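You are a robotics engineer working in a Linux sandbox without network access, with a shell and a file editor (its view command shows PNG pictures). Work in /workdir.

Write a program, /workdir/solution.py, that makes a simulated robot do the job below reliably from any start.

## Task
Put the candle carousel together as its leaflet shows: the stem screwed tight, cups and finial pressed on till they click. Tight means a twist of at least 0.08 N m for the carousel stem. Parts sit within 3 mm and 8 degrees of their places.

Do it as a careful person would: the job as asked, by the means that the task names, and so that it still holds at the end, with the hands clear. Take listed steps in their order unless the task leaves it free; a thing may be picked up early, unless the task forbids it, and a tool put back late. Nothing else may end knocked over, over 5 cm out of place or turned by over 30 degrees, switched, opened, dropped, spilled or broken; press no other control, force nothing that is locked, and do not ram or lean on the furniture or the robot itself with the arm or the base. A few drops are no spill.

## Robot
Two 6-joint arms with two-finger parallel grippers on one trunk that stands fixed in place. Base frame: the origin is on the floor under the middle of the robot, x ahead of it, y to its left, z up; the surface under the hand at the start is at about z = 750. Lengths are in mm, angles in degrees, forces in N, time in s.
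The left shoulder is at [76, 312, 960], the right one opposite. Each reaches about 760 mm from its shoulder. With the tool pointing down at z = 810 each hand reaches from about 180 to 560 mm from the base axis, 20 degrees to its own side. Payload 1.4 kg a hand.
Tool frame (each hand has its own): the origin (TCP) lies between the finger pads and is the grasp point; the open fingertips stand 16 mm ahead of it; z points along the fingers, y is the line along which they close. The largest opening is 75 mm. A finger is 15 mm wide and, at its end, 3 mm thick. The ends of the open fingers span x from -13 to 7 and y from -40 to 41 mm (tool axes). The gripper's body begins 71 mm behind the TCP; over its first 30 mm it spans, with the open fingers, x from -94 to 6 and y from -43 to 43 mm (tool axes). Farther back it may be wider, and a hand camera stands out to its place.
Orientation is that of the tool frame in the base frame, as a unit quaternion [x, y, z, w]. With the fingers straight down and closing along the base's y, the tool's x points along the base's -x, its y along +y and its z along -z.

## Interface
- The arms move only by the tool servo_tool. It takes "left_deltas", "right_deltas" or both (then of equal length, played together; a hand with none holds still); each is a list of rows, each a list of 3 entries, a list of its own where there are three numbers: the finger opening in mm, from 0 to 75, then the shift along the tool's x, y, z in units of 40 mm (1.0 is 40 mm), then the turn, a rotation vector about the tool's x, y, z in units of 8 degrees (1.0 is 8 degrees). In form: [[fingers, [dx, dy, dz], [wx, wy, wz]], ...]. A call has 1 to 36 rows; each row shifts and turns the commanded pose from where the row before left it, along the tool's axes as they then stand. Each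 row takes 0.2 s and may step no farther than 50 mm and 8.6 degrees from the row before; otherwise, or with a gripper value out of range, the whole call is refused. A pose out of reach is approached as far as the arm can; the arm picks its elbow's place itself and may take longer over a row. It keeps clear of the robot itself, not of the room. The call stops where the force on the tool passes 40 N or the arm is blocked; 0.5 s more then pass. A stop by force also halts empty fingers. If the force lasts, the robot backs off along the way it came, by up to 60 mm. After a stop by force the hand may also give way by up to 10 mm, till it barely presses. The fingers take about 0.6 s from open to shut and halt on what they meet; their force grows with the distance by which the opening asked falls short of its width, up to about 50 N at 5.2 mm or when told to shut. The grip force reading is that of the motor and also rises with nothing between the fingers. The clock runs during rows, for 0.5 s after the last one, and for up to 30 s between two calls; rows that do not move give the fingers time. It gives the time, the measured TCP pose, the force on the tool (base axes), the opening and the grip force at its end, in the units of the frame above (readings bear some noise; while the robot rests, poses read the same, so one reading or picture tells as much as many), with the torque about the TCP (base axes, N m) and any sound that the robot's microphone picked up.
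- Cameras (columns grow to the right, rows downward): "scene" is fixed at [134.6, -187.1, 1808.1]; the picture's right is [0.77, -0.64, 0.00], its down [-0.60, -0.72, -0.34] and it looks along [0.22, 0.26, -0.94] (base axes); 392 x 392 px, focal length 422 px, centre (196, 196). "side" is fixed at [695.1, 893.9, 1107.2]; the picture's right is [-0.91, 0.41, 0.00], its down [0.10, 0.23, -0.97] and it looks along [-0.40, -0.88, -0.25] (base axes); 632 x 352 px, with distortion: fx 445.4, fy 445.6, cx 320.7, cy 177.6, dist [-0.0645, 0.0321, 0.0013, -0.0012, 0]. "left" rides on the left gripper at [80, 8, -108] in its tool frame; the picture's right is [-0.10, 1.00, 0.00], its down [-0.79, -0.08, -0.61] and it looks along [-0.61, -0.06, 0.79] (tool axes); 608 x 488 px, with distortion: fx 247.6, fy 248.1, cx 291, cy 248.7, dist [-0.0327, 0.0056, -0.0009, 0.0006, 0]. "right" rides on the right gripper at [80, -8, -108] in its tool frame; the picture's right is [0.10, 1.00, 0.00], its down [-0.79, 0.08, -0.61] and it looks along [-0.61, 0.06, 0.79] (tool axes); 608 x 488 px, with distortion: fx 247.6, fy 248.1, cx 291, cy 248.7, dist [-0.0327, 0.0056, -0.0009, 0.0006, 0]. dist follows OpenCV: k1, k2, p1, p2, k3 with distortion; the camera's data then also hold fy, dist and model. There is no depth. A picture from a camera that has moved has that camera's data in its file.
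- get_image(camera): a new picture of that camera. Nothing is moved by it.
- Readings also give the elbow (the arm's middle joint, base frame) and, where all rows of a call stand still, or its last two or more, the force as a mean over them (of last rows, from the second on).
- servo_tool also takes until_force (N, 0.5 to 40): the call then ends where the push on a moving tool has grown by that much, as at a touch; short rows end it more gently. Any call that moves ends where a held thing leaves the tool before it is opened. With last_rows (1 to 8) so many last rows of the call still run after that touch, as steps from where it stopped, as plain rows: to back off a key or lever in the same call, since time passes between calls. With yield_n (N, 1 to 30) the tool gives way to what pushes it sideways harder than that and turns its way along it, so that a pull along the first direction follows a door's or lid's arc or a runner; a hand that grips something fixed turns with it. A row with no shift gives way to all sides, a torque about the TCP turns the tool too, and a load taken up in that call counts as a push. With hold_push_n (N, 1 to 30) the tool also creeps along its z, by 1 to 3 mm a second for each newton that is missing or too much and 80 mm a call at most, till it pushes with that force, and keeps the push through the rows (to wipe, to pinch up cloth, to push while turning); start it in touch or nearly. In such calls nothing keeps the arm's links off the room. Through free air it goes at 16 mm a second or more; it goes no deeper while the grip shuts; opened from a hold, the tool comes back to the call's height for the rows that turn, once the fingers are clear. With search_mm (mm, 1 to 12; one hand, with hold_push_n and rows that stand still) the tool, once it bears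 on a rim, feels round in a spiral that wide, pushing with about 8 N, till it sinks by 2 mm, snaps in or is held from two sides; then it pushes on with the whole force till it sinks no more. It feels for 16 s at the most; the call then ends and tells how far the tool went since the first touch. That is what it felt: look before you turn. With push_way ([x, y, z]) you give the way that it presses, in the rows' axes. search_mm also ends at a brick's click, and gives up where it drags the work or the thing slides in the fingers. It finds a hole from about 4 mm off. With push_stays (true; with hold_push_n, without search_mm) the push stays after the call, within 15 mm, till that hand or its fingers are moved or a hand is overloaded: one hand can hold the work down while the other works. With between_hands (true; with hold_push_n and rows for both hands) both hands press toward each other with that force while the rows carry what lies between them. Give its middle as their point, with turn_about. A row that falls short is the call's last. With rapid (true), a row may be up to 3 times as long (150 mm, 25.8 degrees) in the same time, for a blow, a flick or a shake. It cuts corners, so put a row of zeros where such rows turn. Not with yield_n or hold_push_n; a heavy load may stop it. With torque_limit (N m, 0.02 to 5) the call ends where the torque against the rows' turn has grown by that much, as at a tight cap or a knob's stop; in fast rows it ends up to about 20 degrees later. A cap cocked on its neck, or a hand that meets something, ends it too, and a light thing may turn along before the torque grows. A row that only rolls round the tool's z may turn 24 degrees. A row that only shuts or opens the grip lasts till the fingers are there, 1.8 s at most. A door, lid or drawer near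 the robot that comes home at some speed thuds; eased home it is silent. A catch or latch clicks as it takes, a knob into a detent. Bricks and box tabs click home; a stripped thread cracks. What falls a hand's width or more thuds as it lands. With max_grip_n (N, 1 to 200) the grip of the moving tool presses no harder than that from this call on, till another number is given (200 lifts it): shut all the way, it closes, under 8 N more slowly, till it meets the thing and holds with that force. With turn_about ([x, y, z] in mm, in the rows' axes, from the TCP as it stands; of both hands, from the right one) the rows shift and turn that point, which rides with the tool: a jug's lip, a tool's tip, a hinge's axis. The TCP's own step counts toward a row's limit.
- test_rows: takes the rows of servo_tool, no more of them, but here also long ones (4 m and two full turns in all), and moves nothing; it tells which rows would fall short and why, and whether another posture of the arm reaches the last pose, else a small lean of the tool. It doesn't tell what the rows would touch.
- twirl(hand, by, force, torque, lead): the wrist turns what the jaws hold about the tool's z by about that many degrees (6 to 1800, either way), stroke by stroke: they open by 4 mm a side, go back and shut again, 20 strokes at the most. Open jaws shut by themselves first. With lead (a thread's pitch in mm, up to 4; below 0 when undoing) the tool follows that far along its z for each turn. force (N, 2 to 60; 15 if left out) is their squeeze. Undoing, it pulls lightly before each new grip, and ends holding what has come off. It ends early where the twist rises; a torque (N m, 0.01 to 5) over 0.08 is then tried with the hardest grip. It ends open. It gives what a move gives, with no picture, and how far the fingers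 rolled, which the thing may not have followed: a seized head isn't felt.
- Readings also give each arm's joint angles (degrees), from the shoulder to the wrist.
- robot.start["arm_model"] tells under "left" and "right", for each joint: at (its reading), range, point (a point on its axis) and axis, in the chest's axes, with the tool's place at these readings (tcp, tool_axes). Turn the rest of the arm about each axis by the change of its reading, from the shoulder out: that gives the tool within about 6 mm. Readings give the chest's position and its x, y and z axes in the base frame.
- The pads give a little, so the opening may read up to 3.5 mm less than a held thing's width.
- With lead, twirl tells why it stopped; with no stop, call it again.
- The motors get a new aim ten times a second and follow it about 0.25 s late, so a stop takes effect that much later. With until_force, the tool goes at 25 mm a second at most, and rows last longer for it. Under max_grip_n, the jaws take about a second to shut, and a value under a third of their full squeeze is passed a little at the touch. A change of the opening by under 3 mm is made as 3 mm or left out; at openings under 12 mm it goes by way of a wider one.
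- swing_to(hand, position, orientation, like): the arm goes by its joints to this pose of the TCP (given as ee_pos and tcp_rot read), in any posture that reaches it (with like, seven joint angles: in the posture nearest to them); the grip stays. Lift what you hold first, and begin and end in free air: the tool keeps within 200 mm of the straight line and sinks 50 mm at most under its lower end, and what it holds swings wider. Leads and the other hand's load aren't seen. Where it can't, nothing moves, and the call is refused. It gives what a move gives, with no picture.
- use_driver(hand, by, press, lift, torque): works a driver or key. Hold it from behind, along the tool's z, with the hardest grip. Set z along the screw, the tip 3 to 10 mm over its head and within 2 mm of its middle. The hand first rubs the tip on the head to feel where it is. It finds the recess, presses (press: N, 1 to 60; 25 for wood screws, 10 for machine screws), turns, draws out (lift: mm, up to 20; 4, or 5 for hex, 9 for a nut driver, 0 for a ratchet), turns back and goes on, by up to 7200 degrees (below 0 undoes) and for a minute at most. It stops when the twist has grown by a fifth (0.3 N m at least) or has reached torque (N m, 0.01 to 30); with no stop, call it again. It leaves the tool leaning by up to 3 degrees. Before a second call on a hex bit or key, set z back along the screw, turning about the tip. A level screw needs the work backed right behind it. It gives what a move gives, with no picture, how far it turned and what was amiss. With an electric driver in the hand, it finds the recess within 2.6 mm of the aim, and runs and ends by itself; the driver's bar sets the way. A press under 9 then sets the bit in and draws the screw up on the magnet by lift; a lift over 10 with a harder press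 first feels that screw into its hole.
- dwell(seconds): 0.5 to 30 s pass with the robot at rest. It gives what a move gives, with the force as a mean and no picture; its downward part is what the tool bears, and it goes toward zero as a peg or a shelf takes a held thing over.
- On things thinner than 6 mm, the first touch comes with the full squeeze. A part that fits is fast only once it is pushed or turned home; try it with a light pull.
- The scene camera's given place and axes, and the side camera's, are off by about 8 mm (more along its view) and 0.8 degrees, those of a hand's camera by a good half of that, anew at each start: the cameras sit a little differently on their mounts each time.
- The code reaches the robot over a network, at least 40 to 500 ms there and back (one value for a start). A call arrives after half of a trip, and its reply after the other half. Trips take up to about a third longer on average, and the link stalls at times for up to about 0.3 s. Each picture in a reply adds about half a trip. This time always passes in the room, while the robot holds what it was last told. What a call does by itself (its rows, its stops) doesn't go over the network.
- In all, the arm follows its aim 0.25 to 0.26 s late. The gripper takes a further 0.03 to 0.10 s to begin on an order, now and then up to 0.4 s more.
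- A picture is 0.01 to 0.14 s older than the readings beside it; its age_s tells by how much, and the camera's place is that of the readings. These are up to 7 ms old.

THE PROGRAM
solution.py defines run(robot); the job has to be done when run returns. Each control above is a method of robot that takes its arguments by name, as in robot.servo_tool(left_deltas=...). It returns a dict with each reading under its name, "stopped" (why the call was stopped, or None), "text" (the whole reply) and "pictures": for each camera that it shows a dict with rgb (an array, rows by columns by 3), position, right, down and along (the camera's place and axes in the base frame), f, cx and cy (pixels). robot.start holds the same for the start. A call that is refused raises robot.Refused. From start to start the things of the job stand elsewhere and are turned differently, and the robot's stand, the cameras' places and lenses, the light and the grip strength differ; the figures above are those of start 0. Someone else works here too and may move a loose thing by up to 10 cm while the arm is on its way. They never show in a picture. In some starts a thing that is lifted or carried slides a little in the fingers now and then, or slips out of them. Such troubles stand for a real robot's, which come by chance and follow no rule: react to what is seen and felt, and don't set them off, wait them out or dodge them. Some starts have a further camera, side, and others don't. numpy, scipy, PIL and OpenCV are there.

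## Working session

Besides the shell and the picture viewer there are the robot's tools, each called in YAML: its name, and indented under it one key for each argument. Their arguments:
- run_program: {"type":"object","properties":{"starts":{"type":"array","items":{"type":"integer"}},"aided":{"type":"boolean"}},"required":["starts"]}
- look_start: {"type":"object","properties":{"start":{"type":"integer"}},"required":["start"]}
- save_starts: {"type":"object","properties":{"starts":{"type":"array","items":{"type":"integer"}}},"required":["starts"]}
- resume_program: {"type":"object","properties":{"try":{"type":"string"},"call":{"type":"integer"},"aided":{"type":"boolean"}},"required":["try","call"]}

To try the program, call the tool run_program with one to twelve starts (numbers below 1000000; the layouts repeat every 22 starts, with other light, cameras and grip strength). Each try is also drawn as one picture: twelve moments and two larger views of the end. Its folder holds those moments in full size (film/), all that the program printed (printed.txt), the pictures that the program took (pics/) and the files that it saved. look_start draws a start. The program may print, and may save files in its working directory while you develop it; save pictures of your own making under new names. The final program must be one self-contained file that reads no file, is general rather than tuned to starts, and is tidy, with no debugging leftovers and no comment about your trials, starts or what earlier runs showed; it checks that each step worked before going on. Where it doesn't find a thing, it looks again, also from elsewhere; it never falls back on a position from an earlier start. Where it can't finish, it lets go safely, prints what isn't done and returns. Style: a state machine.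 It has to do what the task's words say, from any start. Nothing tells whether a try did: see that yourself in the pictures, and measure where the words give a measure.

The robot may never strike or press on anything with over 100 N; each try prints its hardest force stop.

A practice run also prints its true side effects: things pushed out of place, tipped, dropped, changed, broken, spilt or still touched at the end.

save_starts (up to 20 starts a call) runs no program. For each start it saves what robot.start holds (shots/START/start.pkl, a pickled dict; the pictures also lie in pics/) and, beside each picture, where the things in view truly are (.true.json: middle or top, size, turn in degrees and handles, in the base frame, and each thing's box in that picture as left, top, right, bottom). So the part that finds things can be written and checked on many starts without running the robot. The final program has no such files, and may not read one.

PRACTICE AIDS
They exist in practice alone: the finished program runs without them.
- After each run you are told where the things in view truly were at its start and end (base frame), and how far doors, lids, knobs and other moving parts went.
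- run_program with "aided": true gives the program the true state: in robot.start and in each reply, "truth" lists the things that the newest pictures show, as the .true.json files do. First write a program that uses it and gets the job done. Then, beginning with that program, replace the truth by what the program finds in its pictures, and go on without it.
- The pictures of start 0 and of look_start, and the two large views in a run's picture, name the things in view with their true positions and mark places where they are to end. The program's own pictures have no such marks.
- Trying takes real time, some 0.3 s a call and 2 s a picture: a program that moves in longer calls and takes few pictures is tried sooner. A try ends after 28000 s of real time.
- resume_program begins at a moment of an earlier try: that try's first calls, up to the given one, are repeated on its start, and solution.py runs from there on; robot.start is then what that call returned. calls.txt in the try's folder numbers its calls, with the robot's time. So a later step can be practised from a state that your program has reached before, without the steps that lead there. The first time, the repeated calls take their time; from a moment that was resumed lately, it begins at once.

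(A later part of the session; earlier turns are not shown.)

```bash
cd /workdir; cat src/a_geom.py src/b_shapes.py
```

```text
"""Puts the candle carousel together as its leaflet shows.

Lengths are in mm, angles in degrees, poses are 4 x 4 matrices in the base frame.
"""
import collections
import contextlib
import functools
import heapq
import itertools

import cv2
import numpy as np
from scipy.spatial import ConvexHull
from scipy.spatial.distance import cdist
from scipy.spatial.transform import Rotation

# ---------------------------------------------------------------- geometry

X, Y, Z = np.eye(3)
ORIGIN = np.zeros(3)


def unit(v):
    v = np.asarray(v, float)
    return v / np.maximum(np.linalg.norm(v, axis=-1, keepdims=True), 1e-12)


def length(v):
    return float(np.linalg.norm(v))


def turn(rotvec):
    return cv2.Rodrigues(np.radians(np.asarray(rotvec, float)))[0]


def rotvec(matrix):
    return Rotation.from_matrix(matrix).as_rotvec(degrees=True)


def pose(position=(0, 0, 0), axes=None):
    out = np.eye(4)
    out[:3, 3] = position
    if axes is not None:
        out[:3, :3] = axes
    return out


def inverse(a):
    return pose(-a[:3, :3].T @ a[:3, 3], a[:3, :3].T)


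def apply(a, points):
    return np.asarray(points, float) @ a[:3, :3].T + a[:3, 3]


def shifted(a, by):
    return pose(a[:3, 3] + by, a[:3, :3])


def nudged(a, twist):
    """The pose shifted by twist[:3] and turned about its own origin by twist[3:]."""
    return pose(a[:3, 3] + twist[:3], turn(twist[3:]) @ a[:3, :3])


def twist_between(a, b):
    return np.r_[b[:3, 3] - a[:3, 3], rotvec(b[:3, :3] @ a[:3, :3].T)]


def angle_between(a, b):
    return float(np.degrees(np.arccos(np.clip(unit(a) @ unit(b), -1, 1))))


def swing(a, b):
    """The least rotation that takes direction a to direction b."""
    normal = np.cross(a, b)
    if length(normal) < 1e-9:
        normal = np.cross(a, X if abs(unit(a)[0]) < 0.9 else Y)
    return turn(unit(normal) * angle_between(a, b))


def heading(degrees):
    return turn(Z * degrees) @ X


def bearing(v):
    return float(np.degrees(np.arctan2(v[1], v[0])))


def box(xs, ys, zs):
    return np.array(list(itertools.product(xs, ys, zs)), float)


def ring(centre, radius, heights=(0,)):
    return np.array([centre + radius * heading(a) + h * Z for a in range(0, 360, 45) for h in heights])


def tool_axes(yaw, tilt):
    """Fingers down, camera behind them as seen along yaw, fingertips leaning forward by tilt."""
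    return turn(Z * yaw) @ turn(-Y * tilt) @ np.diag([-1.0, 1.0, -1.0])


# ---------------------------------------------------------------- the kit

class Shape:
    """A turned part: (radius, height) corners from the foot up, about its own z."""

    def __init__(self, name, colour, corners):
        self.name, self.colour = name, colour
        corners = np.array(corners, float)
        self.profile = np.vstack([[0, corners[0, 1]], corners, [0, corners[-1, 1]]])
        self.radius, self.height = self.profile.max(axis=0)
        self.size = np.linalg.norm(self.profile, axis=1).max()
        step = np.diff(self.profile, axis=0)
        self.normals = unit(np.c_[step[:, 1], -step[:, 0]])
        rising = step[:, 1] > 1e-6
        self.low, self.high = self.profile[:-1][rising], self.profile[1:][rising]

    def points(self):
        """Points spread over the surface."""
        rings = np.vstack([np.linspace(p, q, int(length(q - p) / 6) + 2)[1:]
                           for p, q in zip(self.profile[:-1], self.profile[1:])])
        return np.array([r * heading(a) + h * Z for r, h in rings
                         for a in np.linspace(0, 360, int(r * 1.1) + 3, endpoint=False)])

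    def depth(self, eye, rays):
        """How far each ray from eye (own frame) goes till it meets the part; inf if it misses."""
        rise = np.where(np.abs(rays[:, 2:]) < 1e-9, 1e-9, rays[:, 2:])
        ends = (self.low[:, 1] - eye[2]) / rise, (self.high[:, 1] - eye[2]) / rise
        near, far = np.maximum(np.minimum(*ends), 0), np.maximum(*ends)
        slope = (self.high[:, 0] - self.low[:, 0]) / (self.high[:, 1] - self.low[:, 1])
        r0, r1 = self.low[:, 0] + slope * (eye[2] - self.low[:, 1]), slope * rise
        a = (rays[:, :2] ** 2).sum(axis=1, keepdims=True) - r1 ** 2
        b = rays[:, :2] @ eye[:2, None] - r0 * r1
        c = eye[:2] @ eye[:2] - r0 ** 2
        root = b * b - a * c
        entry = (-b - np.sqrt(np.maximum(root, 0))) / np.where(np.abs(a) < 1e-9, 1e-9, a)
        out = np.where((root > 0) & (entry > near) & (entry < far), entry, np.inf)
        return np.where((a * near * near + 2 * b * near + c < 0) & (far > near), near, out).min(axis=1)

    def outline(self, eye, spacing):
        """Points of the silhouette as seen from eye (own frame), and their outward normals."""
        away = max(length(eye[:2]), 1e-6)
        limbs, points, normals = [], [], []
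        for p, q, n in zip(self.profile[:-1], self.profile[1:], self.normals):
            side = n[0] * p[0] - n[1] * (eye[2] - p[1])
            cosine = side / (n[0] * away) if n[0] > 1e-6 else np.sign(side)
            limbs.append(np.arccos(np.clip(cosine, -1, 1)))
            count = int(length(q - p) / spacing + 0.5)
            if abs(cosine) < 1 and count:
                along = p + (q - p) * (np.arange(count)[:, None] + 0.5) / count
                points.append(np.c_[along, np.full(count, limbs[-1])])
                normals.append(np.tile(n, (count, 1)))
        for i, p in enumerate(self.profile[1:-1]):
            first, last = sorted(limbs[i:i + 2])
            count = int((last - first) * p[0] / spacing + 0.5)
            n, m = self.normals[i:i + 2]
            if count and n[0] * m[1] - n[1] * m[0] > 0:
                angles = first + (last - first) * (np.arange(count) + 0.5) / count
                points.append(np.c_[np.tile(p, (count, 1)), angles])
                across = unit(np.c_[np.full(count, p[1] - eye[2]), away * np.cos(angles) - p[0]])
                normals.append(across * np.sign(across @ (n + m))[:, None])
        if not points:
            return np.zeros((0, 3)), np.zeros((0, 3))
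        points, normals = np.vstack(points), np.vstack(normals)
        angles = np.arctan2(eye[1], eye[0]) + np.r_[points[:, 2], -points[:, 2]]
        radial = np.c_[np.cos(angles), np.sin(angles)]
        points, normals = (np.c_[radial * v[:, :1], v[:, 1]]
                           for v in (np.tile(points, (2, 1)), np.tile(normals, (2, 1))))
        free = np.isinf(self.depth(eye, unit(points + 0.7 * normals - eye)))
        return points[free], normals[free]


class Blades:
    """The vane wheel's eight flat blades; corners are (radius, half width) along one of them."""

    colour = 'brass'

    def __init__(self, corners, height, pitch):
        self.half = np.array(corners, float)
        self.radius = self.size = self.half[:, 0].max()
        self.frames = [pose(Z * height, turn(Z * 45 * i) @ turn(X * pitch)) for i in range(8)]
        self.rim = np.vstack([self.half * [1, -1], self.half[-2::-1]]) @ np.eye(2, 3)
        edge = np.vstack([np.linspace(p, q, int(length(q - p) / 7) + 2) for p, q in zip(self.rim[:-1], self.rim[1:])])
        self.points = np.vstack([apply(frame, edge) for frame in self.frames])

    def depth(self, eye, rays):
        nearest = np.full(len(rays), np.inf)
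        for frame in self.frames:
            start, way = apply(inverse(frame), eye), rays @ frame[:3, :3]
            t = -start[2] / np.where(np.abs(way[:, 2]) < 1e-9, 1e-9, way[:, 2])
            x, y = (start[:2] + t[:, None] * way[:, :2]).T
            hit = (t > 0) & (np.abs(y) < np.interp(x, *self.half.T, left=0, right=0))
            nearest = np.where(hit, np.minimum(nearest, t), nearest)
        return nearest

    def outline(self, eye, spacing):
        points, normals = [], []
        facing = lambda frame: abs(unit(eye - apply(frame, 30 * X)) @ frame[:3, 2])
        for frame in [frame for frame in self.frames if facing(frame) > 0.2] or self.frames:
            rim = apply(frame, self.rim)
            for p, q in zip(rim[:-1], rim[1:]):
                count = int(length(q - p) / spacing / 1.5) + 1
                points.append(p + (q - p) * (np.arange(count)[:, None] + 0.5) / count)
                normals.append(unit(np.cross(q - p, eye - points[-1])) * np.sign((eye - p) @ frame[:3, 2]))
        points, normals = np.vstack(points), np.vstack(normals)
        free = np.isinf(self.depth(eye, unit(points + 0.7 * normals - eye)))
        return points[free], normals[free]


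class Bore:
    """The dark mouth of a hole in the top of a part."""

    colour, points = 'bore', np.zeros((0, 3))

    def __init__(self, radius, height):
        self.radius, self.height, self.size = radius, height, 0

    def depth(self, eye, rays):
        return np.full(len(rays), np.inf)

    def outline(self, eye, spacing):
        count = int(6 * self.radius / spacing) * int(angle_between(eye - self.height * Z, Z) < 68)
        radial = np.array([heading(360 * i / count) for i in range(count)]).reshape(-1, 3)
        points = radial * self.radius + self.height * Z
        return points, unit(np.cross(np.cross(Z, radial), eye - points))


class Block:
    """A box whose own origin is the middle of its top."""

    def __init__(self, half, height, colour='wood'):
        self.low, self.high, self.colour = -np.r_[half, height], np.r_[half, 0], colour
        self.radius = self.size = length(self.low)

    def distance(self, points):
        return (np.maximum(self.low - points, points - self.high) - [2, 2, 0]).max(axis=-1)

    def depth(self, eye, rays):
        rays = np.where(np.abs(rays) < 1e-9, 1e-9, rays)
        ends = (self.low - eye) / rays, (self.high - eye) / rays
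        near, far = np.minimum(*ends).max(axis=1), np.maximum(*ends).min(axis=1)
        return np.where((near < far) & (far > 0), near + 3, np.inf)

    def outline(self, eye, spacing):
        points, normals = [], []
        for p, q in itertools.permutations(box(*zip(self.low, self.high)), 2):
            if np.count_nonzero(q - p) == 1:
                points.append(np.linspace(p, q, int(length(q - p) / spacing / 2) + 3)[1:-1])
                normals.append(unit(np.cross(q - p, eye - points[-1])))
        points, normals = np.vstack(points), np.vstack(normals)
        free = np.isinf(self.depth(eye, unit(points + 0.7 * normals - eye)))
        return points[free], normals[free]


TABLE_Z, BOARD_Z, PLINTH_Z = 750.0, 766.0, 770.0
PLINTH = Shape('plinth', 'walnut', [(92, -20), (92, -3), (89, 0)])
SCREW = Shape('screw', 'pin', [(3.05, 0), (3.05, 8.9), (2.45, 9.5)])
STUD = Shape('stud', 'pin', [(2.9, 0), (2.9, 5.7), (2.3, 6.3)])
DOWEL = Shape('dowel', 'pin', [(2.85, 0), (2.85, 12), (2.25, 12.6)])
STEM = Shape('stem', 'brass', [(10.9, 0), (10.9, 12), (3.9, 20), (3.9, 96), (11.6, 96), (11.6, 111)])
NEEDLE = Shape('needle', 'steel', [(2, 111), (2, 140), (1, 141)])
CUP = Shape('cup', 'brass', [(9.5, 0), (9.5, 10), (16, 11), (16, 12), (10, 12), (10, 28)])
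SOCKET = Bore(6.7, 28)
TREE = Shape('tree', 'green', [(12.8, 0), (12.8, 24), (8.8, 32.5), (10.7, 32.5), (5.5, 44), (7.7, 44), (0.3, 58)])
CANDLE = Shape('candle', 'red', [(6.3, 0), (6.3, 57.3), (1.7, 64)])
WHEEL = Shape('vane wheel', 'brass', [(7.9, 0), (7.9, 20)])
BLADES = Blades([(7.9, 2.3), (49.9, 11), (53.9, 0)], 5, 20.7)
FINIAL = Shape('finial', 'red', [(7.8, 0), (7.8, 15.3), (0.9, 30)])
BOARDS = ('candle board', 'trimmings board')
BOARD = Block((75, 110), BOARD_Z - TABLE_Z)
RACK, RACK_PLACE = Block((60, 40), 18), pose([0, 55, 18])
SHEET_FOOT = Block((20, 210), 20)
SHEET, SHEET_PLACE = Block((150, 250), 60), pose(axes=turn(-Y * 62)) @ pose(150 * X)
STUD_PLACES = [68 * heading(a) for a in (45, 135, 225, 315)]
DOWEL_PLACES = [70 * Y, -70 * Y]


# ---------------------------------------------------------------- the hand

class Fingers:
    """The two fingers' outline as the hand's camera sees it, in the tool frame."""

    colour, radius = 'dark', 10
    EDGE = np.array([(6.3, 19.2, -42), (6.5, 13.2, -28), (6.5, 7.4, -14.5), (6.3, 2.8, 13), (4.9, 2, 15.7),
                     (4.5, 0.4, 15), (-5.3, 0.3, 14.2), (-12, 0.1, 6.4), (-34, 1, -21), (-48.5, 2.2, -35.5)])

    def __init__(self, width):
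        self.edges = [(self.EDGE + Y * width / 2) * [1, side, 1] for side in (1, -1)]

    def outline(self, eye, spacing):
        points, normals = [], []
        for side, edge in zip((1, -1), self.edges):
            for p, q in zip(edge[:-1], edge[1:]):
                count = max(int(length(q - p) / spacing), 2)
                points.append(p + (q - p) * (np.arange(count)[:, None] + 0.5) / count)
                normals.append(side * unit(np.cross(q - p, eye - points[-1])))
        return np.vstack(points), np.vstack(normals)


class Hand:
    """The gripper at one opening as convex pieces in the tool frame, with the part that it carries."""

    FINGER = [[(6.4, 16, 0, 2.5), (-6, 15, 0, 2.5), (-12, 6.5, 0, 4), (6.5, -15, 0, 7.5), (-29, -15, 0.5, 7.5)],
              [(6.5, -15, 0, 7.5), (-29, -15, 0.5, 7.5), (6.5, -56, 0, 26), (-56, -43, 2, 21), (-70, -56, 3, 26)]]

    def __init__(self, side, width, load=None):
        self.side, self.width = side, width
        pieces = [np.array([(x, sign * (width / 2 + y), z) for x, z, *ys in piece for y in ys])
                  for piece in self.FINGER for sign in (1, -1)]
        half, offset = max(45, width / 2 + 26), 8 if side == 'left' else -8
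        pieces += [box((-96, 8), (-half, half), (-54, -101)), box((-78, -11), (-33, 33), (-101, -200)),
                   apply(pose([80, offset, -108], turn(-Y * 38)), box((-14, 14), (-17, 17), (-26, 2))),
                   box((-15, 85), (-16, 16), (-114, -144))]
        self.faces, points = [], [] if load is None else [load]
        for corners in pieces:
            hull = ConvexHull(corners)
            self.faces.append(np.unique(hull.equations.round(3), axis=0))
            for p, q in {tuple(sorted(pair)) for face in hull.simplices for pair in itertools.combinations(face, 2)}:
                points.append(np.linspace(corners[p], corners[q], int(length(corners[q] - corners[p]) / 12) + 2))
        self.points = np.unique(np.vstack(points).round(1), axis=0)
        if load is not None:
            ways = unit(np.delete(box((-1, 0, 1), (-1, 0, 1), (-1, 0, 1)), 13, axis=0))
            self.faces.append(np.c_[ways, -(load @ ways.T).max(axis=0)])
        self.planes = np.vstack(self.faces)
        self.firsts = np.cumsum([0] + [len(faces) for faces in self.faces[:-1]])

    def distance(self, points):
        """At least so far each point is from the hand; below zero inside it."""
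        return np.maximum.reduceat(self.planes[:, :3] @ points.T + self.planes[:, 3:], self.firsts).min(axis=0)

    def hides(self, eye, points, margin):
        """Which points the gripper hides from eye."""
        hidden = np.zeros(len(points), bool)
        for f in self.faces[:8]:
            gap, rate = f[:, :3] @ eye + f[:, 3] - margin, (points - eye) @ f[:, :3].T
            if gap.max() > 20:
                t = -gap / np.where(np.abs(rate) < 1e-9, 1e-9, rate)
                hidden |= np.where(rate < 0, t, 0).max(axis=1) < np.where(rate >= 0, t, 1).min(axis=1).clip(max=1)
        return hidden


@functools.lru_cache(maxsize=None)
def hand_at(side, width):
    return Hand(side, width)
```

```bash
cd /workdir; cat src/c_vision.py; cat src/e_calib.py
```

```text
# ---------------------------------------------------------------- seeing

def ramp(value, low, high):
    return np.clip((value - low) / (high - low), 0, 1)


def sample(image, uv):
    uv = uv.astype(np.float32).reshape(len(uv), -1, 2)
    return cv2.remap(image, uv, None, cv2.INTER_LINEAR, borderMode=cv2.BORDER_REPLICATE)


class Sight:
    """What a camera at some pose has in its picture; hands are (Hand, tool pose) pairs, its own first."""

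    def __init__(self, picture, camera, hands=()):
        self.picture, self.camera = picture, camera
        self.hands = [(hand, inverse(tool) @ camera) for hand, tool in hands]
        self.focal = np.array([picture['f'], picture.get('fy', picture['f'])])
        self.centre = np.array([picture['cx'], picture['cy']])
        self.lens = np.array(picture.get('dist', np.zeros(5)), float)
        self.size = np.array(picture['rgb'].shape[1::-1])

    @property
    def tool(self):
        return self.camera @ inverse(self.hands[0][1])

    def project(self, points):
        local = apply(inverse(self.camera), np.atleast_2d(points))
        x, y = np.clip(local[:, :2] / np.maximum(local[:, 2:], 1.0), -2.5, 2.5).T
        k1, k2, p1, p2, k3 = self.lens
        r2 = x * x + y * y
        scale = 1 + r2 * (k1 + r2 * (k2 + r2 * k3))
        bent = np.c_[x * scale + 2 * p1 * x * y + p2 * (r2 + 2 * x * x),
                     y * scale + p1 * (r2 + 2 * y * y) + 2 * p2 * x * y]
        return bent * self.focal + self.centre

    def rays(self, uv):
        bent = (np.atleast_2d(uv) - self.centre) / self.focal
        flat = cv2.undistortPoints(bent.reshape(-1, 1, 2), np.eye(3), self.lens).reshape(-1, 2)
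        return unit(np.c_[flat, np.ones(len(flat))]) @ self.camera[:3, :3].T

    def on_level(self, uv, z):
        rays, eye = self.rays(uv), self.camera[:3, 3]
        return eye + rays * ((z - eye[2]) / np.minimum(rays[:, 2:], -1e-3))

    def shows(self, points, margin=1.0):
        """Which points are in the picture and not behind a hand."""
        uv = self.project(points)
        shown = ((uv > 4) & (uv < self.size - 5)).all(axis=1)
        for hand, mount in self.hands:
            shown &= ~hand.hides(mount[:3, 3], apply(mount @ inverse(self.camera), points), margin)
        return shown

    def reaches(self, points, shapes):
        """Which points none of the shapes hides."""
        eye, free = self.camera[:3, 3], np.ones(len(points), bool)
        rays, ranges = unit(points - eye), np.linalg.norm(points - eye, axis=1)
        for shape, at in shapes:
            near = (rays @ (at[:3, 3] - eye)) ** 2 > length(at[:3, 3] - eye) ** 2 - shape.size ** 2
            if near.any():
                free[near] &= shape.depth(apply(inverse(at), eye), rays[near] @ at[:3, :3]) > ranges[near] - 3
        return free


class View(Sight):
    """One picture, and how much each of its pixels looks like each material."""

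    def __init__(self, picture, camera, hands=()):
        super().__init__(picture, camera, hands)
        self.rgb = cv2.GaussianBlur(picture['rgb'].astype(np.float32), (0, 0), 0.6)
        log = np.log(self.rgb + 10)
        self.redness = log[..., 0] - log[..., 1]
        self.yellowness = log[..., 1] - log[..., 2] - 0.85 * self.redness
        self.maps = {}

    def material(self, colour):
        if colour not in self.maps:
            self.maps[colour] = self.classify(colour).astype(np.float32)
        return self.maps[colour]

    def classify(self, colour):
        if colour == 'red':
            return ramp(-self.yellowness, 0.05, 0.45)
        if colour == 'green':
            return ramp(-self.redness, -0.1, 0.2)
        if colour == 'dark':
            return -np.log(self.rgb[..., 0] + 10) - self.redness
        if colour == 'bore':
            return -0.7 * np.log(self.rgb[..., 1] + 10)
        if colour == 'shine':
            return ramp(self.rgb[..., 1], 170, 235)
        if colour == 'wood':
            return ramp(self.yellowness, 0.05, 0.16)
        if colour == 'paper':
            return ramp(-self.redness, -0.22, -0.08) * ramp(self.rgb[..., 1], 50, 90)
        warm = ramp(self.redness, -0.1, 0.02)
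        if colour == 'brass':
            return ramp(self.yellowness, 0.2, 0.6) * warm
        levels = np.clip(self.yellowness * 200 + 100, 0, 255).astype(np.uint8)
        around = (cv2.medianBlur(levels, 41) - 100.0) / 200
        return ramp(self.yellowness - around, 0.0, 0.22) * warm

    def edges(self, uv, across, colour, reach):
        """For each outline point, how far outward the part's edge lies and how clear it is."""
        steps = np.arange(-reach - 2.5, reach + 2.6, 0.5)
        line = uv[:, None] + steps[None, :, None] * across[:, None]
        rgb = sample(self.rgb, line)
        own = sample(self.material(colour), line)
        window = lambda v, k: v[:, 5 + k:len(steps) - 5 + k]
        inner = lambda v: (window(v, -2) + window(v, -3) + window(v, -4)) / 3
        outer = lambda v: (window(v, 2) + window(v, 3) + window(v, 4)) / 3
        slopes = [np.linalg.norm(window(rgb, k + 1) - window(rgb, k - 1), axis=2) for k in (-1, 0, 1)]
        fall = np.full_like(slopes[1], 0.25) if colour == 'steel' else inner(own) - outer(own)
        if colour in ('brass', 'pin'):
            shine = sample(self.material('shine'), line)
            fall += 0.6 * np.maximum(inner(shine) - outer(shine), 0) * (1 - outer(own))
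        if colour in ('red', 'green', 'brass'):
            fall += 0.4 * ramp(outer(rgb[..., 1]) - inner(rgb[..., 1]), 60, 140) * ramp(inner(rgb[..., 1]), 90, 50)
        clear = np.clip(fall, 0, 0.6) / 0.6 * ramp(slopes[1], 3, 20)
        clear *= (slopes[1] >= slopes[0]) & (slopes[1] > slopes[2])
        offsets = steps[5:-5]
        best = np.arange(len(uv)), np.argmax(clear * np.exp(-(offsets / reach) ** 2), axis=1)
        before, peak, after = (s[best] for s in slopes)
        fine = 0.25 * (after - before) / np.maximum(2 * peak - before - after, 1e-6)
        return offsets[best[1]] + np.clip(fine, -0.25, 0.25), clear[best]

    def outline(self, shape, at, others=()):
        """The shape's outline points that nothing hides: place, normal, pixel, pixel normal, scale."""
        eye = self.camera[:3, 3]
        own_eye = apply(inverse(at), eye)
        spacing = length(own_eye) / self.focal[0] * np.clip(shape.radius / 4, 1.2, 2.5)
        points, normals = shape.outline(own_eye, spacing)
        if not len(points):
            return None
        points, normals = apply(at, points), normals @ at[:3, :3].T
        uv = self.project(points)
        keep = self.shows(points)
        for other, other_at in others:
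            if keep.any() and other_at is not at:
                back = inverse(other_at)
                rays = unit(points + 0.7 * normals - eye) @ back[:3, :3].T
                ahead = np.inf if other.colour == shape.colour else np.linalg.norm(points - eye, axis=1) - 1.5
                keep &= other.depth(apply(back, eye), rays) >= ahead
        points, normals, uv = points[keep], normals[keep], uv[keep]
        if not len(uv):
            return None
        tangent = unit(self.project(points + 0.1 * unit(np.cross(normals, points - eye))) - uv)
        across = np.c_[tangent[:, 1], -tangent[:, 0]]
        scale = ((self.project(points + 0.1 * normals) - uv) * across).sum(axis=1) / 0.1
        return points, normals, uv, across * np.sign(scale)[:, None], np.abs(scale)


def outlines(views, members, at, others):
    """What each view shows of the outline of each member of a group of shapes at some pose."""
    placed = [(shape, at @ local) for shape, local in members]
    for view, (index, (shape, shape_at)) in itertools.product(views, enumerate(placed)):
        found = view.outline(shape, shape_at, placed + list(others))
        if found is not None:
            yield view, index, shape.colour, found


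def match_colour(views, members, at, others, spreads):
    """The score and the shift, within three spreads, that has most of each material just inside its outline."""
    counts = np.clip(np.linalg.norm(spreads, axis=0) * 1.5, 0, 14).astype(int)
    steps = box(*(np.arange(-n, n + 1) * 3 / max(n, 1) for n in counts))
    steps = steps[np.linalg.norm(steps, axis=1) < 3.1]
    shifts, scores, total = steps @ spreads.T, np.zeros(len(steps)), 20
    for view, _, colour, (points, _, uv, across, _) in outlines(views, members, at, others):
        if colour != 'steel':
            moved = uv + np.tensordot(shifts, np.stack([view.project(points + axis) - uv for axis in (X, Y, Z)]), 1)
            scores += (sample(view.material(colour), moved - 1.7 * across)
                       - sample(view.material(colour), moved + 1.7 * across)).sum(axis=1)
            total += len(uv)
    best = np.argmax(scores / total - 0.008 * (steps ** 2).sum(axis=1))
    return scores[best] / total, shifts[best]


class Fit:
    """The pose of a rigid group of shapes that best matches their outlines in some views.

    spread is how far the start pose may be off: three shifts and three turns along `axes`.
    """

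    def __init__(self, views, members, start, spread, axes=None, others=(), reaches=(6, 4, 3, 2, 1.5), search=True):
        axes, spread = np.eye(3) if axes is None else axes, np.asarray(spread, float)
        frame = np.kron(np.eye(2), axes)
        prior = frame @ np.diag(spread ** -2) @ frame.T
        self.pose = shifted(start, match_colour(views, members, start, others, axes * spread[:3])[1]) if search else start
        for reach in reaches:
            rows, offsets, clear = self.measure(views, members, others, reach)
            drift, step = twist_between(start, self.pose), np.zeros(6)
            for _ in range(4):
                weights = clear / (1 + ((offsets - rows @ step) / (0.3 * reach)) ** 2) / (0.5 * reach) ** 2
                self.seen = rows.T @ (rows * weights[:, None])
                step = np.linalg.solve(self.seen + prior, rows.T @ (weights * offsets) - prior @ drift)
            self.pose = nudged(self.pose, step)
        self.hits = (clear > 0.25) & (np.abs(offsets - rows @ step) < 1.0)
        self.match = float(self.hits.mean()) if len(clear) else 0.0
        self.colour = match_colour(views, members, self.pose, others, np.zeros((3, 3)))[0]
        self.merit = (self.match + self.colour) / 2

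    def measure(self, views, members, others, reach):
        rows, offsets, clear, owners = [np.zeros((0, 6))], [[]], [[]], []
        for view, index, colour, (points, normals, uv, across, scale) in outlines(views, members, self.pose, others):
            arm = np.radians(np.cross(points - self.pose[:3, 3], normals))
            rows.append(np.c_[normals, arm] * scale[:, None])
            offset, clearness = view.edges(uv, across, colour, reach)
            offsets.append(offset)
            clear.append(clearness)
            owners += [index] * len(uv)
        self.owner = np.array(owners, int)
        return np.vstack(rows), np.concatenate(offsets), np.concatenate(clear)


BARE_PLINTH = ([(SCREW, pose())] + [(STUD, pose(p)) for p in STUD_PLACES]
               + [(DOWEL, pose(p)) for p in DOWEL_PLACES])


def find_plinth(view):
    """The bare plinth, known by the pattern of its seven pins, or None."""
    blobs = cv2.GaussianBlur(view.material('pin'), (0, 0), 1.5) - cv2.GaussianBlur(view.material('pin'), (0, 0), 5)
    v, u = np.nonzero((blobs >= cv2.dilate(blobs, np.ones((9, 9)))) & (blobs > 0.1))
    if len(u) < 6:
        return None
    spots, eye = view.on_level(np.c_[u, v].astype(float), PLINTH_Z + 4), view.camera[:3, 3]
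    spots = spots[view.shows(spots) & (np.linalg.norm(spots, axis=1) < 1150)]
    pins, guesses = np.array([local[:2, 3] for _, local in BARE_PLINTH]), []
    for middle in spots:
        around = (spots - middle)[:, :2]
        ranges = np.linalg.norm(around, axis=1)
        for pair in itertools.permutations(around[(ranges > 48) & (ranges < 92)], 2):
            warp = np.transpose(pair) @ np.linalg.inv(pins[1:3].T)
            likeness = warp[:, 0] + [warp[1, 1], -warp[0, 1]]
            if length(warp[:, 0] - likeness / 2) < 0.15:
                score = np.exp(-(cdist(pins @ warp.T, around).min(axis=1) / 7) ** 2).sum()
                at = pose(eye + (middle - eye) * 2 / length(likeness) - 4 * Z, turn(Z * bearing(likeness)))
                guesses += [(score - 0.2 * max((ranges < 75).sum() - 7, 0), at)] * int(score > 4.3)
    fits = [Fit([view], BARE_PLINTH, at, [15, 15, 15, 4, 4, 4], reaches=(6, 4, 3, 2, 2), search=False)
            for _, at in sorted(guesses, key=lambda guess: -guess[0])[:3]]
    best = max(fits, key=lambda fit: fit.hits.sum(), default=None)
    return best if best and best.match > 0.45 and len(set(best.owner[best.hits])) >= 6 else None
# ---------------------------------------------------------------- calibration

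class Calibration:
    """A Kalman filter over both arms' errors and the poses of three landmarks: the plinth and the boards."""

    NOISE = np.array([0.3, 0.3, 0.3, 0.15, 0.15, 0.1])
    SLOTS = {'left': slice(0, 18), 'right': slice(18, 36), 'plinth': slice(36, 42),
             'candle board': slice(42, 48), 'trimmings board': slice(48, 54)}

    def __init__(self, arms):
        self.arms, self.marks = arms, {}
        self.cover = np.diag(np.r_[Errors.SPREAD, Errors.SPREAD, np.tile([0, 0, 0.4, 0.05, 0.05, 0], 3)] ** 2)

    def loosen(self, mark, shift, yaw):
        entries = self.SLOTS[mark].start + np.array([0, 1, 5])
        self.cover[entries, entries] += np.array([shift, shift, yaw], float) ** 2

    def place(self, mark, at, height):
        """Starts afresh with a landmark near a pose."""
        self.marks[mark] = pose(np.r_[at[:2, 3], height], turn(Z * bearing(at[:3, 0])))
        self.loosen(mark, 50, 20)

    def see_fingers(self, arm, views):
        """Learns the camera's mount from the open fingers in some of its pictures."""
        mount = nudged(arm.errors.mount, arm.errors.values[12:])
        fit = Fit([View(view.picture, mount) for view in views], [(Fingers(75), pose())], pose(),
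                  [8, 8, 8, 0.6, 0.6, 0.6], reaches=(16, 12, 8, 5, 3, 2, 2), search=False)
        if fit.match > 0.6:
            seen = inverse(mount) @ fit.pose
            self.update(arm, 'plinth', fit.seen / len(views), 1.5 * self.NOISE,
                        lambda values, _: twist_between(pose(), nudged(arm.errors.mount, values[12:]) @ seen))

    def see(self, view, mark, fit):
        """Learns from the fit of a landmark in a view."""
        arm, seen = view.arm, inverse(view.camera) @ fit.pose
        self.cover[self.SLOTS[arm.side], self.SLOTS[arm.side]][:6, :6] += 0.03 ** 2 * np.eye(6)
        self.update(arm, mark, fit.seen, self.NOISE * (1 if mark == 'plinth' else 2.5),
                    lambda values, at: twist_between(at, arm.errors.camera(view.links, values) @ seen))
        view.camera = arm.errors.camera(view.links)

    def update(self, arm, mark, information, noise, mismatch):
        own, other, steps = self.SLOTS[arm.side], self.SLOTS[mark], np.eye(len(self.cover))
        noise = np.linalg.inv(information / 4 + 1e-4 * np.eye(6)) + np.diag(noise ** 2)
        miss = lambda d: mismatch(arm.errors.values + d[own], nudged(self.marks.get(mark, pose()), d[other]))
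        change, rates = np.zeros(len(steps)), np.zeros((6, len(steps)))
        for _ in range(3):
            now = miss(change)
            for i in np.r_[own, other]:
                rates[:, i] = (miss(change + 0.01 * steps[i]) - now) / 0.01
            gain = self.cover @ rates.T @ np.linalg.inv(rates @ self.cover @ rates.T + noise)
            change = gain @ (rates @ change - now)
        keep = steps - gain @ rates
        self.cover = keep @ self.cover @ keep.T + gain @ noise @ gain.T
        for each in self.arms:
            each.errors.values = each.errors.values + change[self.SLOTS[each.side]]
        self.marks = {name: nudged(at, change[self.SLOTS[name]]) for name, at in self.marks.items()}
```

```bash
cd /workdir; cat src/d_arm.py
```

```text
# ---------------------------------------------------------------- the arms

class Trouble(Exception):
    """A step did not go as planned."""


class Blocked(Trouble):
    """The arm has stayed far behind its command."""


class Astray(Trouble):
    """The plinth is not where it was."""


class Chain:
    """The six joints of an arm: a turret, three pitch joints, a wrist yaw and a roll."""

    def __init__(self, model, chest):
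        real = [i for i, axis in enumerate(model['axis']) if length(axis) > 0.5]
        self.real = real
        self.rest, self.range = np.array(model['at'])[real], np.array(model['range'])[real]
        self.origins, self.axes = np.array(model['point'])[real] + chest, unit(np.array(model['axis'])[real])
        self.tool = pose(np.array(model['tcp']) + chest, turn(rotvec(np.array(model['tool_axes']).T)))
        square = self.rest + np.array([0, 0, 0, 0, 90 - self.rest[4], 0])
        self.tool, self.origins, self.axes = self.links(square)
        self.rest = square
        self.plane = np.c_[unit(np.cross(self.axes[1], Z)), Z]
        wrist = self.origins[5] + self.axes[5] * ((self.origins[4] - self.origins[5]) @ self.axes[5])
        self.wrist = apply(inverse(self.tool), wrist)
        self.wrist_axes = np.c_[self.axes[1], self.axes[4], np.cross(self.axes[1], self.axes[4])]
        self.bones = np.diff(np.vstack([self.origins[:4], wrist]), axis=0) @ self.plane @ [1, 1j]

    def links(self, joints):
        """The tool's pose, and a point and the direction of each joint's axis."""
        moved, origins, axes = np.eye(4), [], []
        for origin, axis, angle in zip(self.origins, self.axes, joints - self.rest):
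            origins.append(apply(moved, origin))
            axes.append(moved[:3, :3] @ axis)
            about = turn(axis * angle)
            moved = moved @ pose(origin - about @ origin, about)
        return moved @ self.tool, np.array(origins), np.array(axes)

    def forward(self, joints):
        return self.links(joints)[0]

    def refine(self, joints, tool):
        """The joint angles that agree best with rounded readings of both the joints and the tool."""
        at, origins, axes = self.links(joints)
        rates = np.c_[np.radians(np.cross(axes, at[:3, 3] - origins)), axes]
        return joints + np.linalg.solve(rates @ rates.T + np.eye(6), rates @ twist_between(at, tool))

    def load(self, joints):
        """The lever of the hand's weight about each joint, in units of 100 mm."""
        tool, origins, axes = self.links(joints)
        return (np.cross(apply(tool, [-40, 0, -120]) - origins, -Z) * axes).sum(axis=1) / 100

    def solve(self, goals):
        """The joint angles for poses of the tool, elbow up; nan where one is too far."""
        axes = goals[..., :3, :3]
        wrist = axes @ self.wrist + goals[..., :3, 3] - self.origins[0]
        turret = np.arctan2(wrist[..., 1], wrist[..., 0]) - np.radians(bearing(self.plane[:, 0]))
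        back = Rotation.from_rotvec(-turret[..., None] * Z).as_matrix()
        m = self.wrist_axes.T @ back @ axes @ self.tool[:3, :3].T @ self.wrist_axes
        pitch, yaw = np.arctan2(-m[..., 1, 2], m[..., 2, 2]), np.arcsin(np.clip(m[..., 0, 2], -1, 1))
        roll = np.arctan2(-m[..., 0, 1], m[..., 0, 0]) * np.sign(self.wrist_axes[:, 2] @ self.axes[5])
        shoulder, upper, fore, cuff = self.bones
        span = (back @ wrist[..., None])[..., 0] @ self.plane @ [1, 1j] - shoulder - cuff * np.exp(-1j * pitch)
        cosine = (abs(span) ** 2 + abs(upper) ** 2 - abs(fore) ** 2) / (2 * abs(span) * abs(upper))
        raised = span / abs(span) * abs(upper) * np.exp(1j * np.arccos(np.clip(cosine, -1, 1)))
        lift, bend = np.angle(upper / raised), np.angle(fore / (span - raised))
        turns = np.stack([turret * self.axes[0, 2], lift, bend - lift, pitch - bend, yaw, roll], axis=-1)
        middle = self.range.mean(axis=1)
        joints = (self.rest + np.degrees(turns) - middle + 180) % 360 - 180 + middle
        return np.where(np.abs(cosine)[..., None] < 1, joints, np.nan)

    def margin(self, joints):
        """Degrees left before the nearest joint limit or the stretched elbow."""
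        elbow = joints[..., 2] - self.rest[2] + np.degrees(np.angle(self.bones[1] / self.bones[2]))
        limits = np.minimum(joints - self.range[:, 0], self.range[:, 1] - joints).min(axis=-1)
        return np.nan_to_num(np.minimum(limits, (elbow - 14) / 2), nan=-99)

    def limb(self, joints):
        """Points along the middle of the arm, from the wrist to the shoulder."""
        origins = self.links(joints)[1]
        return np.vstack([np.linspace(origins[4], origins[3], 3), np.linspace(origins[3], origins[2], 8)[1:],
                          np.linspace(origins[2], origins[1], 6)[1:-1]])


class Errors:
    """How an arm's readings differ from the truth: joint offsets, sag and the camera's mount."""

    MEAN = np.r_[np.zeros(6), 0, 0.12, 0, 0.3, 0.1, 0, np.zeros(6)]
    SPREAD = np.r_[1.0, 1.2, 1.2, 1.6, 1.6, 1.6, 0.01, 0.12, 0.15, 0.3, 0.2, 0.01, 4, 3, 4, 0.35, 0.35, 0.35]
    PLAY = np.array([0.19, 0, 0, 0, 0.09, 0.09])

    def __init__(self, chain, mount):
        self.chain, self.mount, self.values = chain, mount, self.MEAN.copy()

    def bend(self, joints, values):
        return values[:6] + values[6:12] * self.chain.load(joints)

    def tool(self, joints, values=None):
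        return self.chain.forward(joints + self.bend(joints, self.values if values is None else values))

    def camera(self, joints, values=None):
        return self.tool(joints, values) @ nudged(self.mount, (self.values if values is None else values)[12:])

    def joints(self, tool):
        true = self.chain.solve(tool)
        return true if np.isnan(true).any() else true - self.bend(true - self.values[:6], self.values)


class Drag:
    """Learns how far each joint's command has to lead it, against friction and against weight."""

    MEAN = np.array([[0.4, 0, 0], [1.2, 0, -0.05], [1.1, 0, -0.1], [0.95, 0, -1.2], [0.75, 0, -0.8], [0.75, 0, 0]])
    SPREAD = np.array([[0.1, 0.05, 0], [0.3, 0.3, 0.1], [0.3, 0.3, 0.1], [0.25, 0.2, 0.6], [0.2, 0.1, 0.6], [0.2, 0.1, 0]])

    def __init__(self, chain):
        self.chain, self.values = chain, self.MEAN.copy()
        self.covers = [np.diag(spread ** 2) for spread in self.SPREAD]

    def terms(self, joints, way):
        return np.c_[way * np.ones(6), np.ones(6), self.chain.load(joints)]

    def lead(self, joints, way):
        return (self.terms(joints, way) * self.values).sum(axis=1)

    def learn(self, joints, way, misses):
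        misses, terms = np.clip(misses, -0.6, 0.6), self.terms(joints, way)
        for j in np.flatnonzero(np.abs(way) > 0.99):
            cover = self.covers[j] + np.diag((self.MEAN[j, 0] * np.array([0.04, 0.06, 0])) ** 2)
            gain = cover @ terms[j] / (terms[j] @ cover @ terms[j] + (0.2 * self.MEAN[j, 0]) ** 2)
            self.values[j] += gain * misses[j]
            self.covers[j] = cover - np.outer(gain, terms[j] @ cover)


def pose_of_camera(picture):
    axes = np.array([picture['right'], picture['down'], picture['along']]).T
    return pose(picture['position'], turn(rotvec(axes)))


class Arm:
    """Moves one hand in true coordinates, and makes up for the friction and give of its joints."""

    STIFFNESS = np.array([1.4, 1.4, 1.4, 0.175, 0.175, 0.175])

    def __init__(self, robot, side):
        self.robot, self.side, self.partner = robot, side, None
        self.opening, self.weight, self.moves, self.clicked = 75.0, 0.0, 0, False
        self.chain = Chain(robot.start['arm_model'][side], np.array(robot.start['chest position']))
        self.sign = np.sign(self.chain.origins[0, 1])
        self.links = np.array(robot.start[side + '_joint angles'])[self.chain.real]
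        self.read(robot.start)
        self.command, self.aimed, self.drag = self.measured, self.joints, Drag(self.chain)
        self.kick, self.lens, self.laden = np.full((6, 2), 1.5), robot.start['pictures'][side], None
        self.errors = Errors(self.chain, inverse(self.measured) @ pose_of_camera(robot.start['pictures'][side]))

    def read(self, reply, own=True):
        self.reply, self.width = reply, reply[self.side + '_width']
        measured = pose(reply[self.side + '_ee_pos'], Rotation.from_quat(reply[self.side + '_tcp_rot']).as_matrix())
        self.joints = self.chain.refine(np.array(reply[self.side + '_joint angles'])[self.chain.real], measured)
        self.measured = self.chain.forward(self.joints)
        self.links = np.clip(self.links, self.joints - Errors.PLAY, self.joints + Errors.PLAY)
        self.clicked |= own and any(sound in str(reply.get('heard')) for sound in ('snap', 'click'))
        if own and 'commanded pose is now the measured' in reply['text']:
            self.command, self.aimed = self.measured, self.joints
        return reply

    @property
    def tool(self):
        return self.errors.tool(self.links)

    @property
    def camera(self):
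        return self.errors.camera(self.links)

    @property
    def hand(self):
        return hand_at(self.side, round(self.width))

    @property
    def body(self):
        """The hand, with the part that it carries."""
        return self.laden or self.hand

    def raised(self, joints, height, folded=0):
        """The posture drawn in toward the shoulder by a share, then lifted by it to a height."""
        joints = joints + folded * np.r_[0, np.array([0, 100, 50]) - joints[1:4], 0, 0]
        while self.chain.forward(joints)[2, 3] < height and joints[1] > -60:
            joints = joints - np.eye(6)[1]
        return joints

    def over(self, tool, height):
        """The pose from which the shoulder alone lowers the tool by a height to the given one."""
        joints = self.errors.joints(tool)
        return self.errors.tool(joints + np.eye(6)[1] * height / self.rates(ORIGIN, joints)[1, 2])

    def look(self):
        picture = self.robot.get_image(camera=self.side)['pictures'][self.side]
        view = View(picture, self.camera, [(arm.hand, arm.tool) for arm in (self, self.partner)])
        view.arm, view.links = self, self.links
        return view

    def regain(self):
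        """Makes the present pose the commanded one: rows are relative, and their small errors add up."""
        here, joints, self.moves = self.measured, self.joints, 0
        try:
            self.read(self.robot.swing_to(hand=self.side, position=list(here[:3, 3]),
                                          orientation=list(Rotation.from_matrix(here[:3, :3]).as_quat())))
        except self.robot.Refused:
            return
        self.command, self.aimed = here, joints

    def aim(self, aims, pause=1, **options):
        """Leads the command through these joint angles, in rows that are short enough."""
        path = [self.aimed]
        for goal in np.clip(aims, self.chain.range[:, 0] + 0.7, self.chain.range[:, 1] - 0.7):
            start = path[-1]
            change = twist_between(self.chain.forward(start), self.chain.forward(goal))
            count = int(max(length(change[:3]) / 44, length(change[3:]) / 7.8) + 1)
            path += [start + (goal - start) * (i + 1) / count for i in range(count)]
        path = path[1:] + path[-1:] * pause
        for first in range(0, len(path), 36):
            rows = []
            for joints in path[first:first + 36]:
                goal = self.chain.forward(joints)
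                step = inverse(self.command) @ goal
                rows.append([self.opening, list(step[:3, 3] / 40), list(rotvec(step[:3, :3]) / 8)])
                self.command, self.aimed = goal, joints
            reply = self.read(self.robot.servo_tool(**{self.side + '_deltas': rows}, **options))
            self.partner.read(reply, own=False)
            self.moves += 1
            if 'out of reach' in reply['text']:
                self.regain()
                raise Trouble('the ' + self.side + ' arm fell short')
            if reply['stopped']:
                raise (Blocked if 'blocked' in reply['stopped'] else Trouble)(reply['stopped'])
        return self.reply

    def steer(self, waypoints, stride=30, free=True, **options):
        """Leads the joints through waypoints against their friction, and lets them rest at the end."""
        if np.isnan(waypoints).any():
            raise Trouble('out of reach')
        if free and self.moves > 20 and np.abs(waypoints[-1] - self.links).max() > 10:
            self.regain()
        path, last = [], self.links
        for joints in waypoints:
            shift = length(self.chain.forward(joints)[:3, 3] - self.chain.forward(last)[:3, 3])
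            count = int(max(shift / stride, np.abs(joints - last).max() / 5) + 1)
            path += [last + (joints - last) * (i + 1) / count for i in range(count)]
            last = joints
        aims, last, slack, way = [], self.links, self.joints - self.links, np.zeros(6)
        for joints in path:
            share = np.clip((joints - last) / 0.03, -1, 1)
            way, slack = way * (1 - np.abs(share)) + share, slack * (1 - np.abs(share)) + share * Errors.PLAY
            aims.append(joints + slack + self.lead(joints, way))
            last = joints
        reply = self.aim(aims + aims[-1:] * 3 + [last + slack + self.lead(last, 0)], **options)
        if free:
            self.drag.learn(self.joints, way, aims[-1] - self.joints - self.lead(self.joints, way))
        return reply

    def line(self, start, goal, step=20):
        """Joint angles along the straight way between two true poses."""
        change = twist_between(start, goal)
        count = int(max(length(change[:3]) / step, length(change[3:]) / 5) + 1)
        return [self.errors.joints(nudged(start, change * (i + 1) / count)) for i in range(count)]

    def slide(self, goal, step=20, **options):
        return self.steer(self.line(self.tool, goal, step), **options)

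    def rates(self, point, joints=None):
        """How far a point of the tool frame moves for one degree of each joint."""
        tool, origins, axes = self.chain.links(self.links if joints is None else joints)
        return np.radians(np.cross(axes, apply(tool, point) - origins))

    def strain(self, point, force, joints=None):
        """How far each joint's command has to lead for a point of the tool frame to exert force."""
        return np.degrees(self.rates(point, joints)) @ force / 1000 / self.STIFFNESS

    def lead(self, joints, way):
        return self.drag.lead(joints, way) + self.strain(np.zeros(3), Z * self.weight, joints)

    def relax(self, pause=2, **options):
        """Lets each joint's command rest where the joint stands."""
        return self.aim([self.joints + self.lead(self.joints, 0)], pause, **options)

    def step(self, changes, **options):
        """Turns some joints by small angles, {joint: degrees}, and leaves the others as they are."""
        return self.steer([self.links + [changes.get(j, 0) for j in range(6)]], stride=4, **options)

    def tap(self, changes):
        """Like step, but by a short pulse, which moves a sticking joint in finer steps."""
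        before, rest = self.links, self.joints + self.lead(self.joints, 0)
        angles = np.array([changes.get(j, 0) for j in range(6)])
        way, sides = np.sign(angles), (np.arange(6), (angles > 0).astype(int))
        slack = np.abs(self.links + way * Errors.PLAY - self.joints)
        pulse = self.drag.values[:, 0] * self.kick[sides] + 2.5 * (np.abs(angles) + slack)
        most = 38 / np.maximum(np.linalg.norm(self.rates(ORIGIN), axis=1), 1)
        pulses = [pulse] if (np.abs(way) * pulse < most).all() else [np.minimum(0.7 * pulse, most)] * 2
        self.aim([rest + way * each for each in pulses] + [rest], pause=0)
        gain = np.abs(way) * np.clip(1.5 * way * (angles - self.links + before), -0.4, 0.25)
        self.kick[sides] = np.clip(self.kick[sides] + gain, 0.8, [2.4, 2.4, 2.4, 3.5, 3.5, 3.5])

    def trim(self, point, goal, tolerance=0.5, tries=14):
        """Turns the wrist till the shoulder alone would lower a point of the tool frame onto goal."""
        errors = []
        while True:
            rates, miss = self.rates(point), goal - apply(self.tool, point)
            level = lambda v: (v - rates[1] * v[2] / rates[1, 2])[:2]
            wrist = np.array([level(rates[3]), level(rates[4])])
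            errors.append(length(level(miss)))
            barred = len(errors) > 4 and errors[-1] > max(errors[-5] - 0.3, 2)
            if errors[-1] < tolerance or len(errors) > tries or barred:
                return errors[-1]
            need = np.linalg.solve(wrist @ wrist.T + 0.1 * np.eye(2), wrist @ level(miss))
            changes = {joint: angle for joint, angle, rate in zip((3, 4), need, wrist)
                       if abs(angle) * length(rate) > 0.6 * tolerance}
            (self.step if np.abs(need).max() > 0.7 else self.tap)(changes)

    def lower(self, point, by, **options):
        """Lowers a point of the tool frame by the shoulder alone."""
        return self.step({1: -by / self.rates(point)[1, 2]}, **options)

    def settle(self, point, goal, tolerance=1.0):
        """Brings a point of the tool frame down onto goal from a little above it."""
        self.trim(point, goal, tolerance)
        for _ in range(8):
            above = apply(self.tool, point)[2] - goal[2]
            if above > 9:
                self.lower(point, above - 4)
            elif abs(above) > tolerance:
                self.tap({1: -np.clip(above, -3, 3) / self.rates(point)[1, 2]})
            elif self.trim(point, goal, tolerance, 0) > tolerance:
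                self.trim(point, goal, tolerance, 4)
            else:
                break
        return length(apply(self.tool, point) - goal)

    def pressing(self, point, force):
        """The command under which a point of the tool frame exerts a force."""
        lead = self.strain(point, force)
        return lead + self.joints + self.lead(self.joints, np.clip(lead / self.drag.values[:, 0], -1, 1) * np.eye(6)[1])

    def push(self, point, down, rub=0.0, aside=ORIGIN, then=None):
        """Presses down while a sideways force of `rub` circles twice; the force is eased to `then` at the end."""
        full = self.pressing(point, aside - down * Z)
        circles = [full + self.strain(point, rub * min(angle / 480, 1) * heading(angle))
                   for angle in range(120, 840, 60) if rub]
        easing = [] if then is None else [full, *np.linspace(full, self.pressing(point, -then * Z), 5)]
        with contextlib.suppress(Blocked):
            self.aim([*np.linspace(self.aimed, full, 3)[1:], *circles, full, *easing], pause=2)

    def grip(self, opening, **options):
        self.opening = float(opening)
        return self.relax(**options)
```

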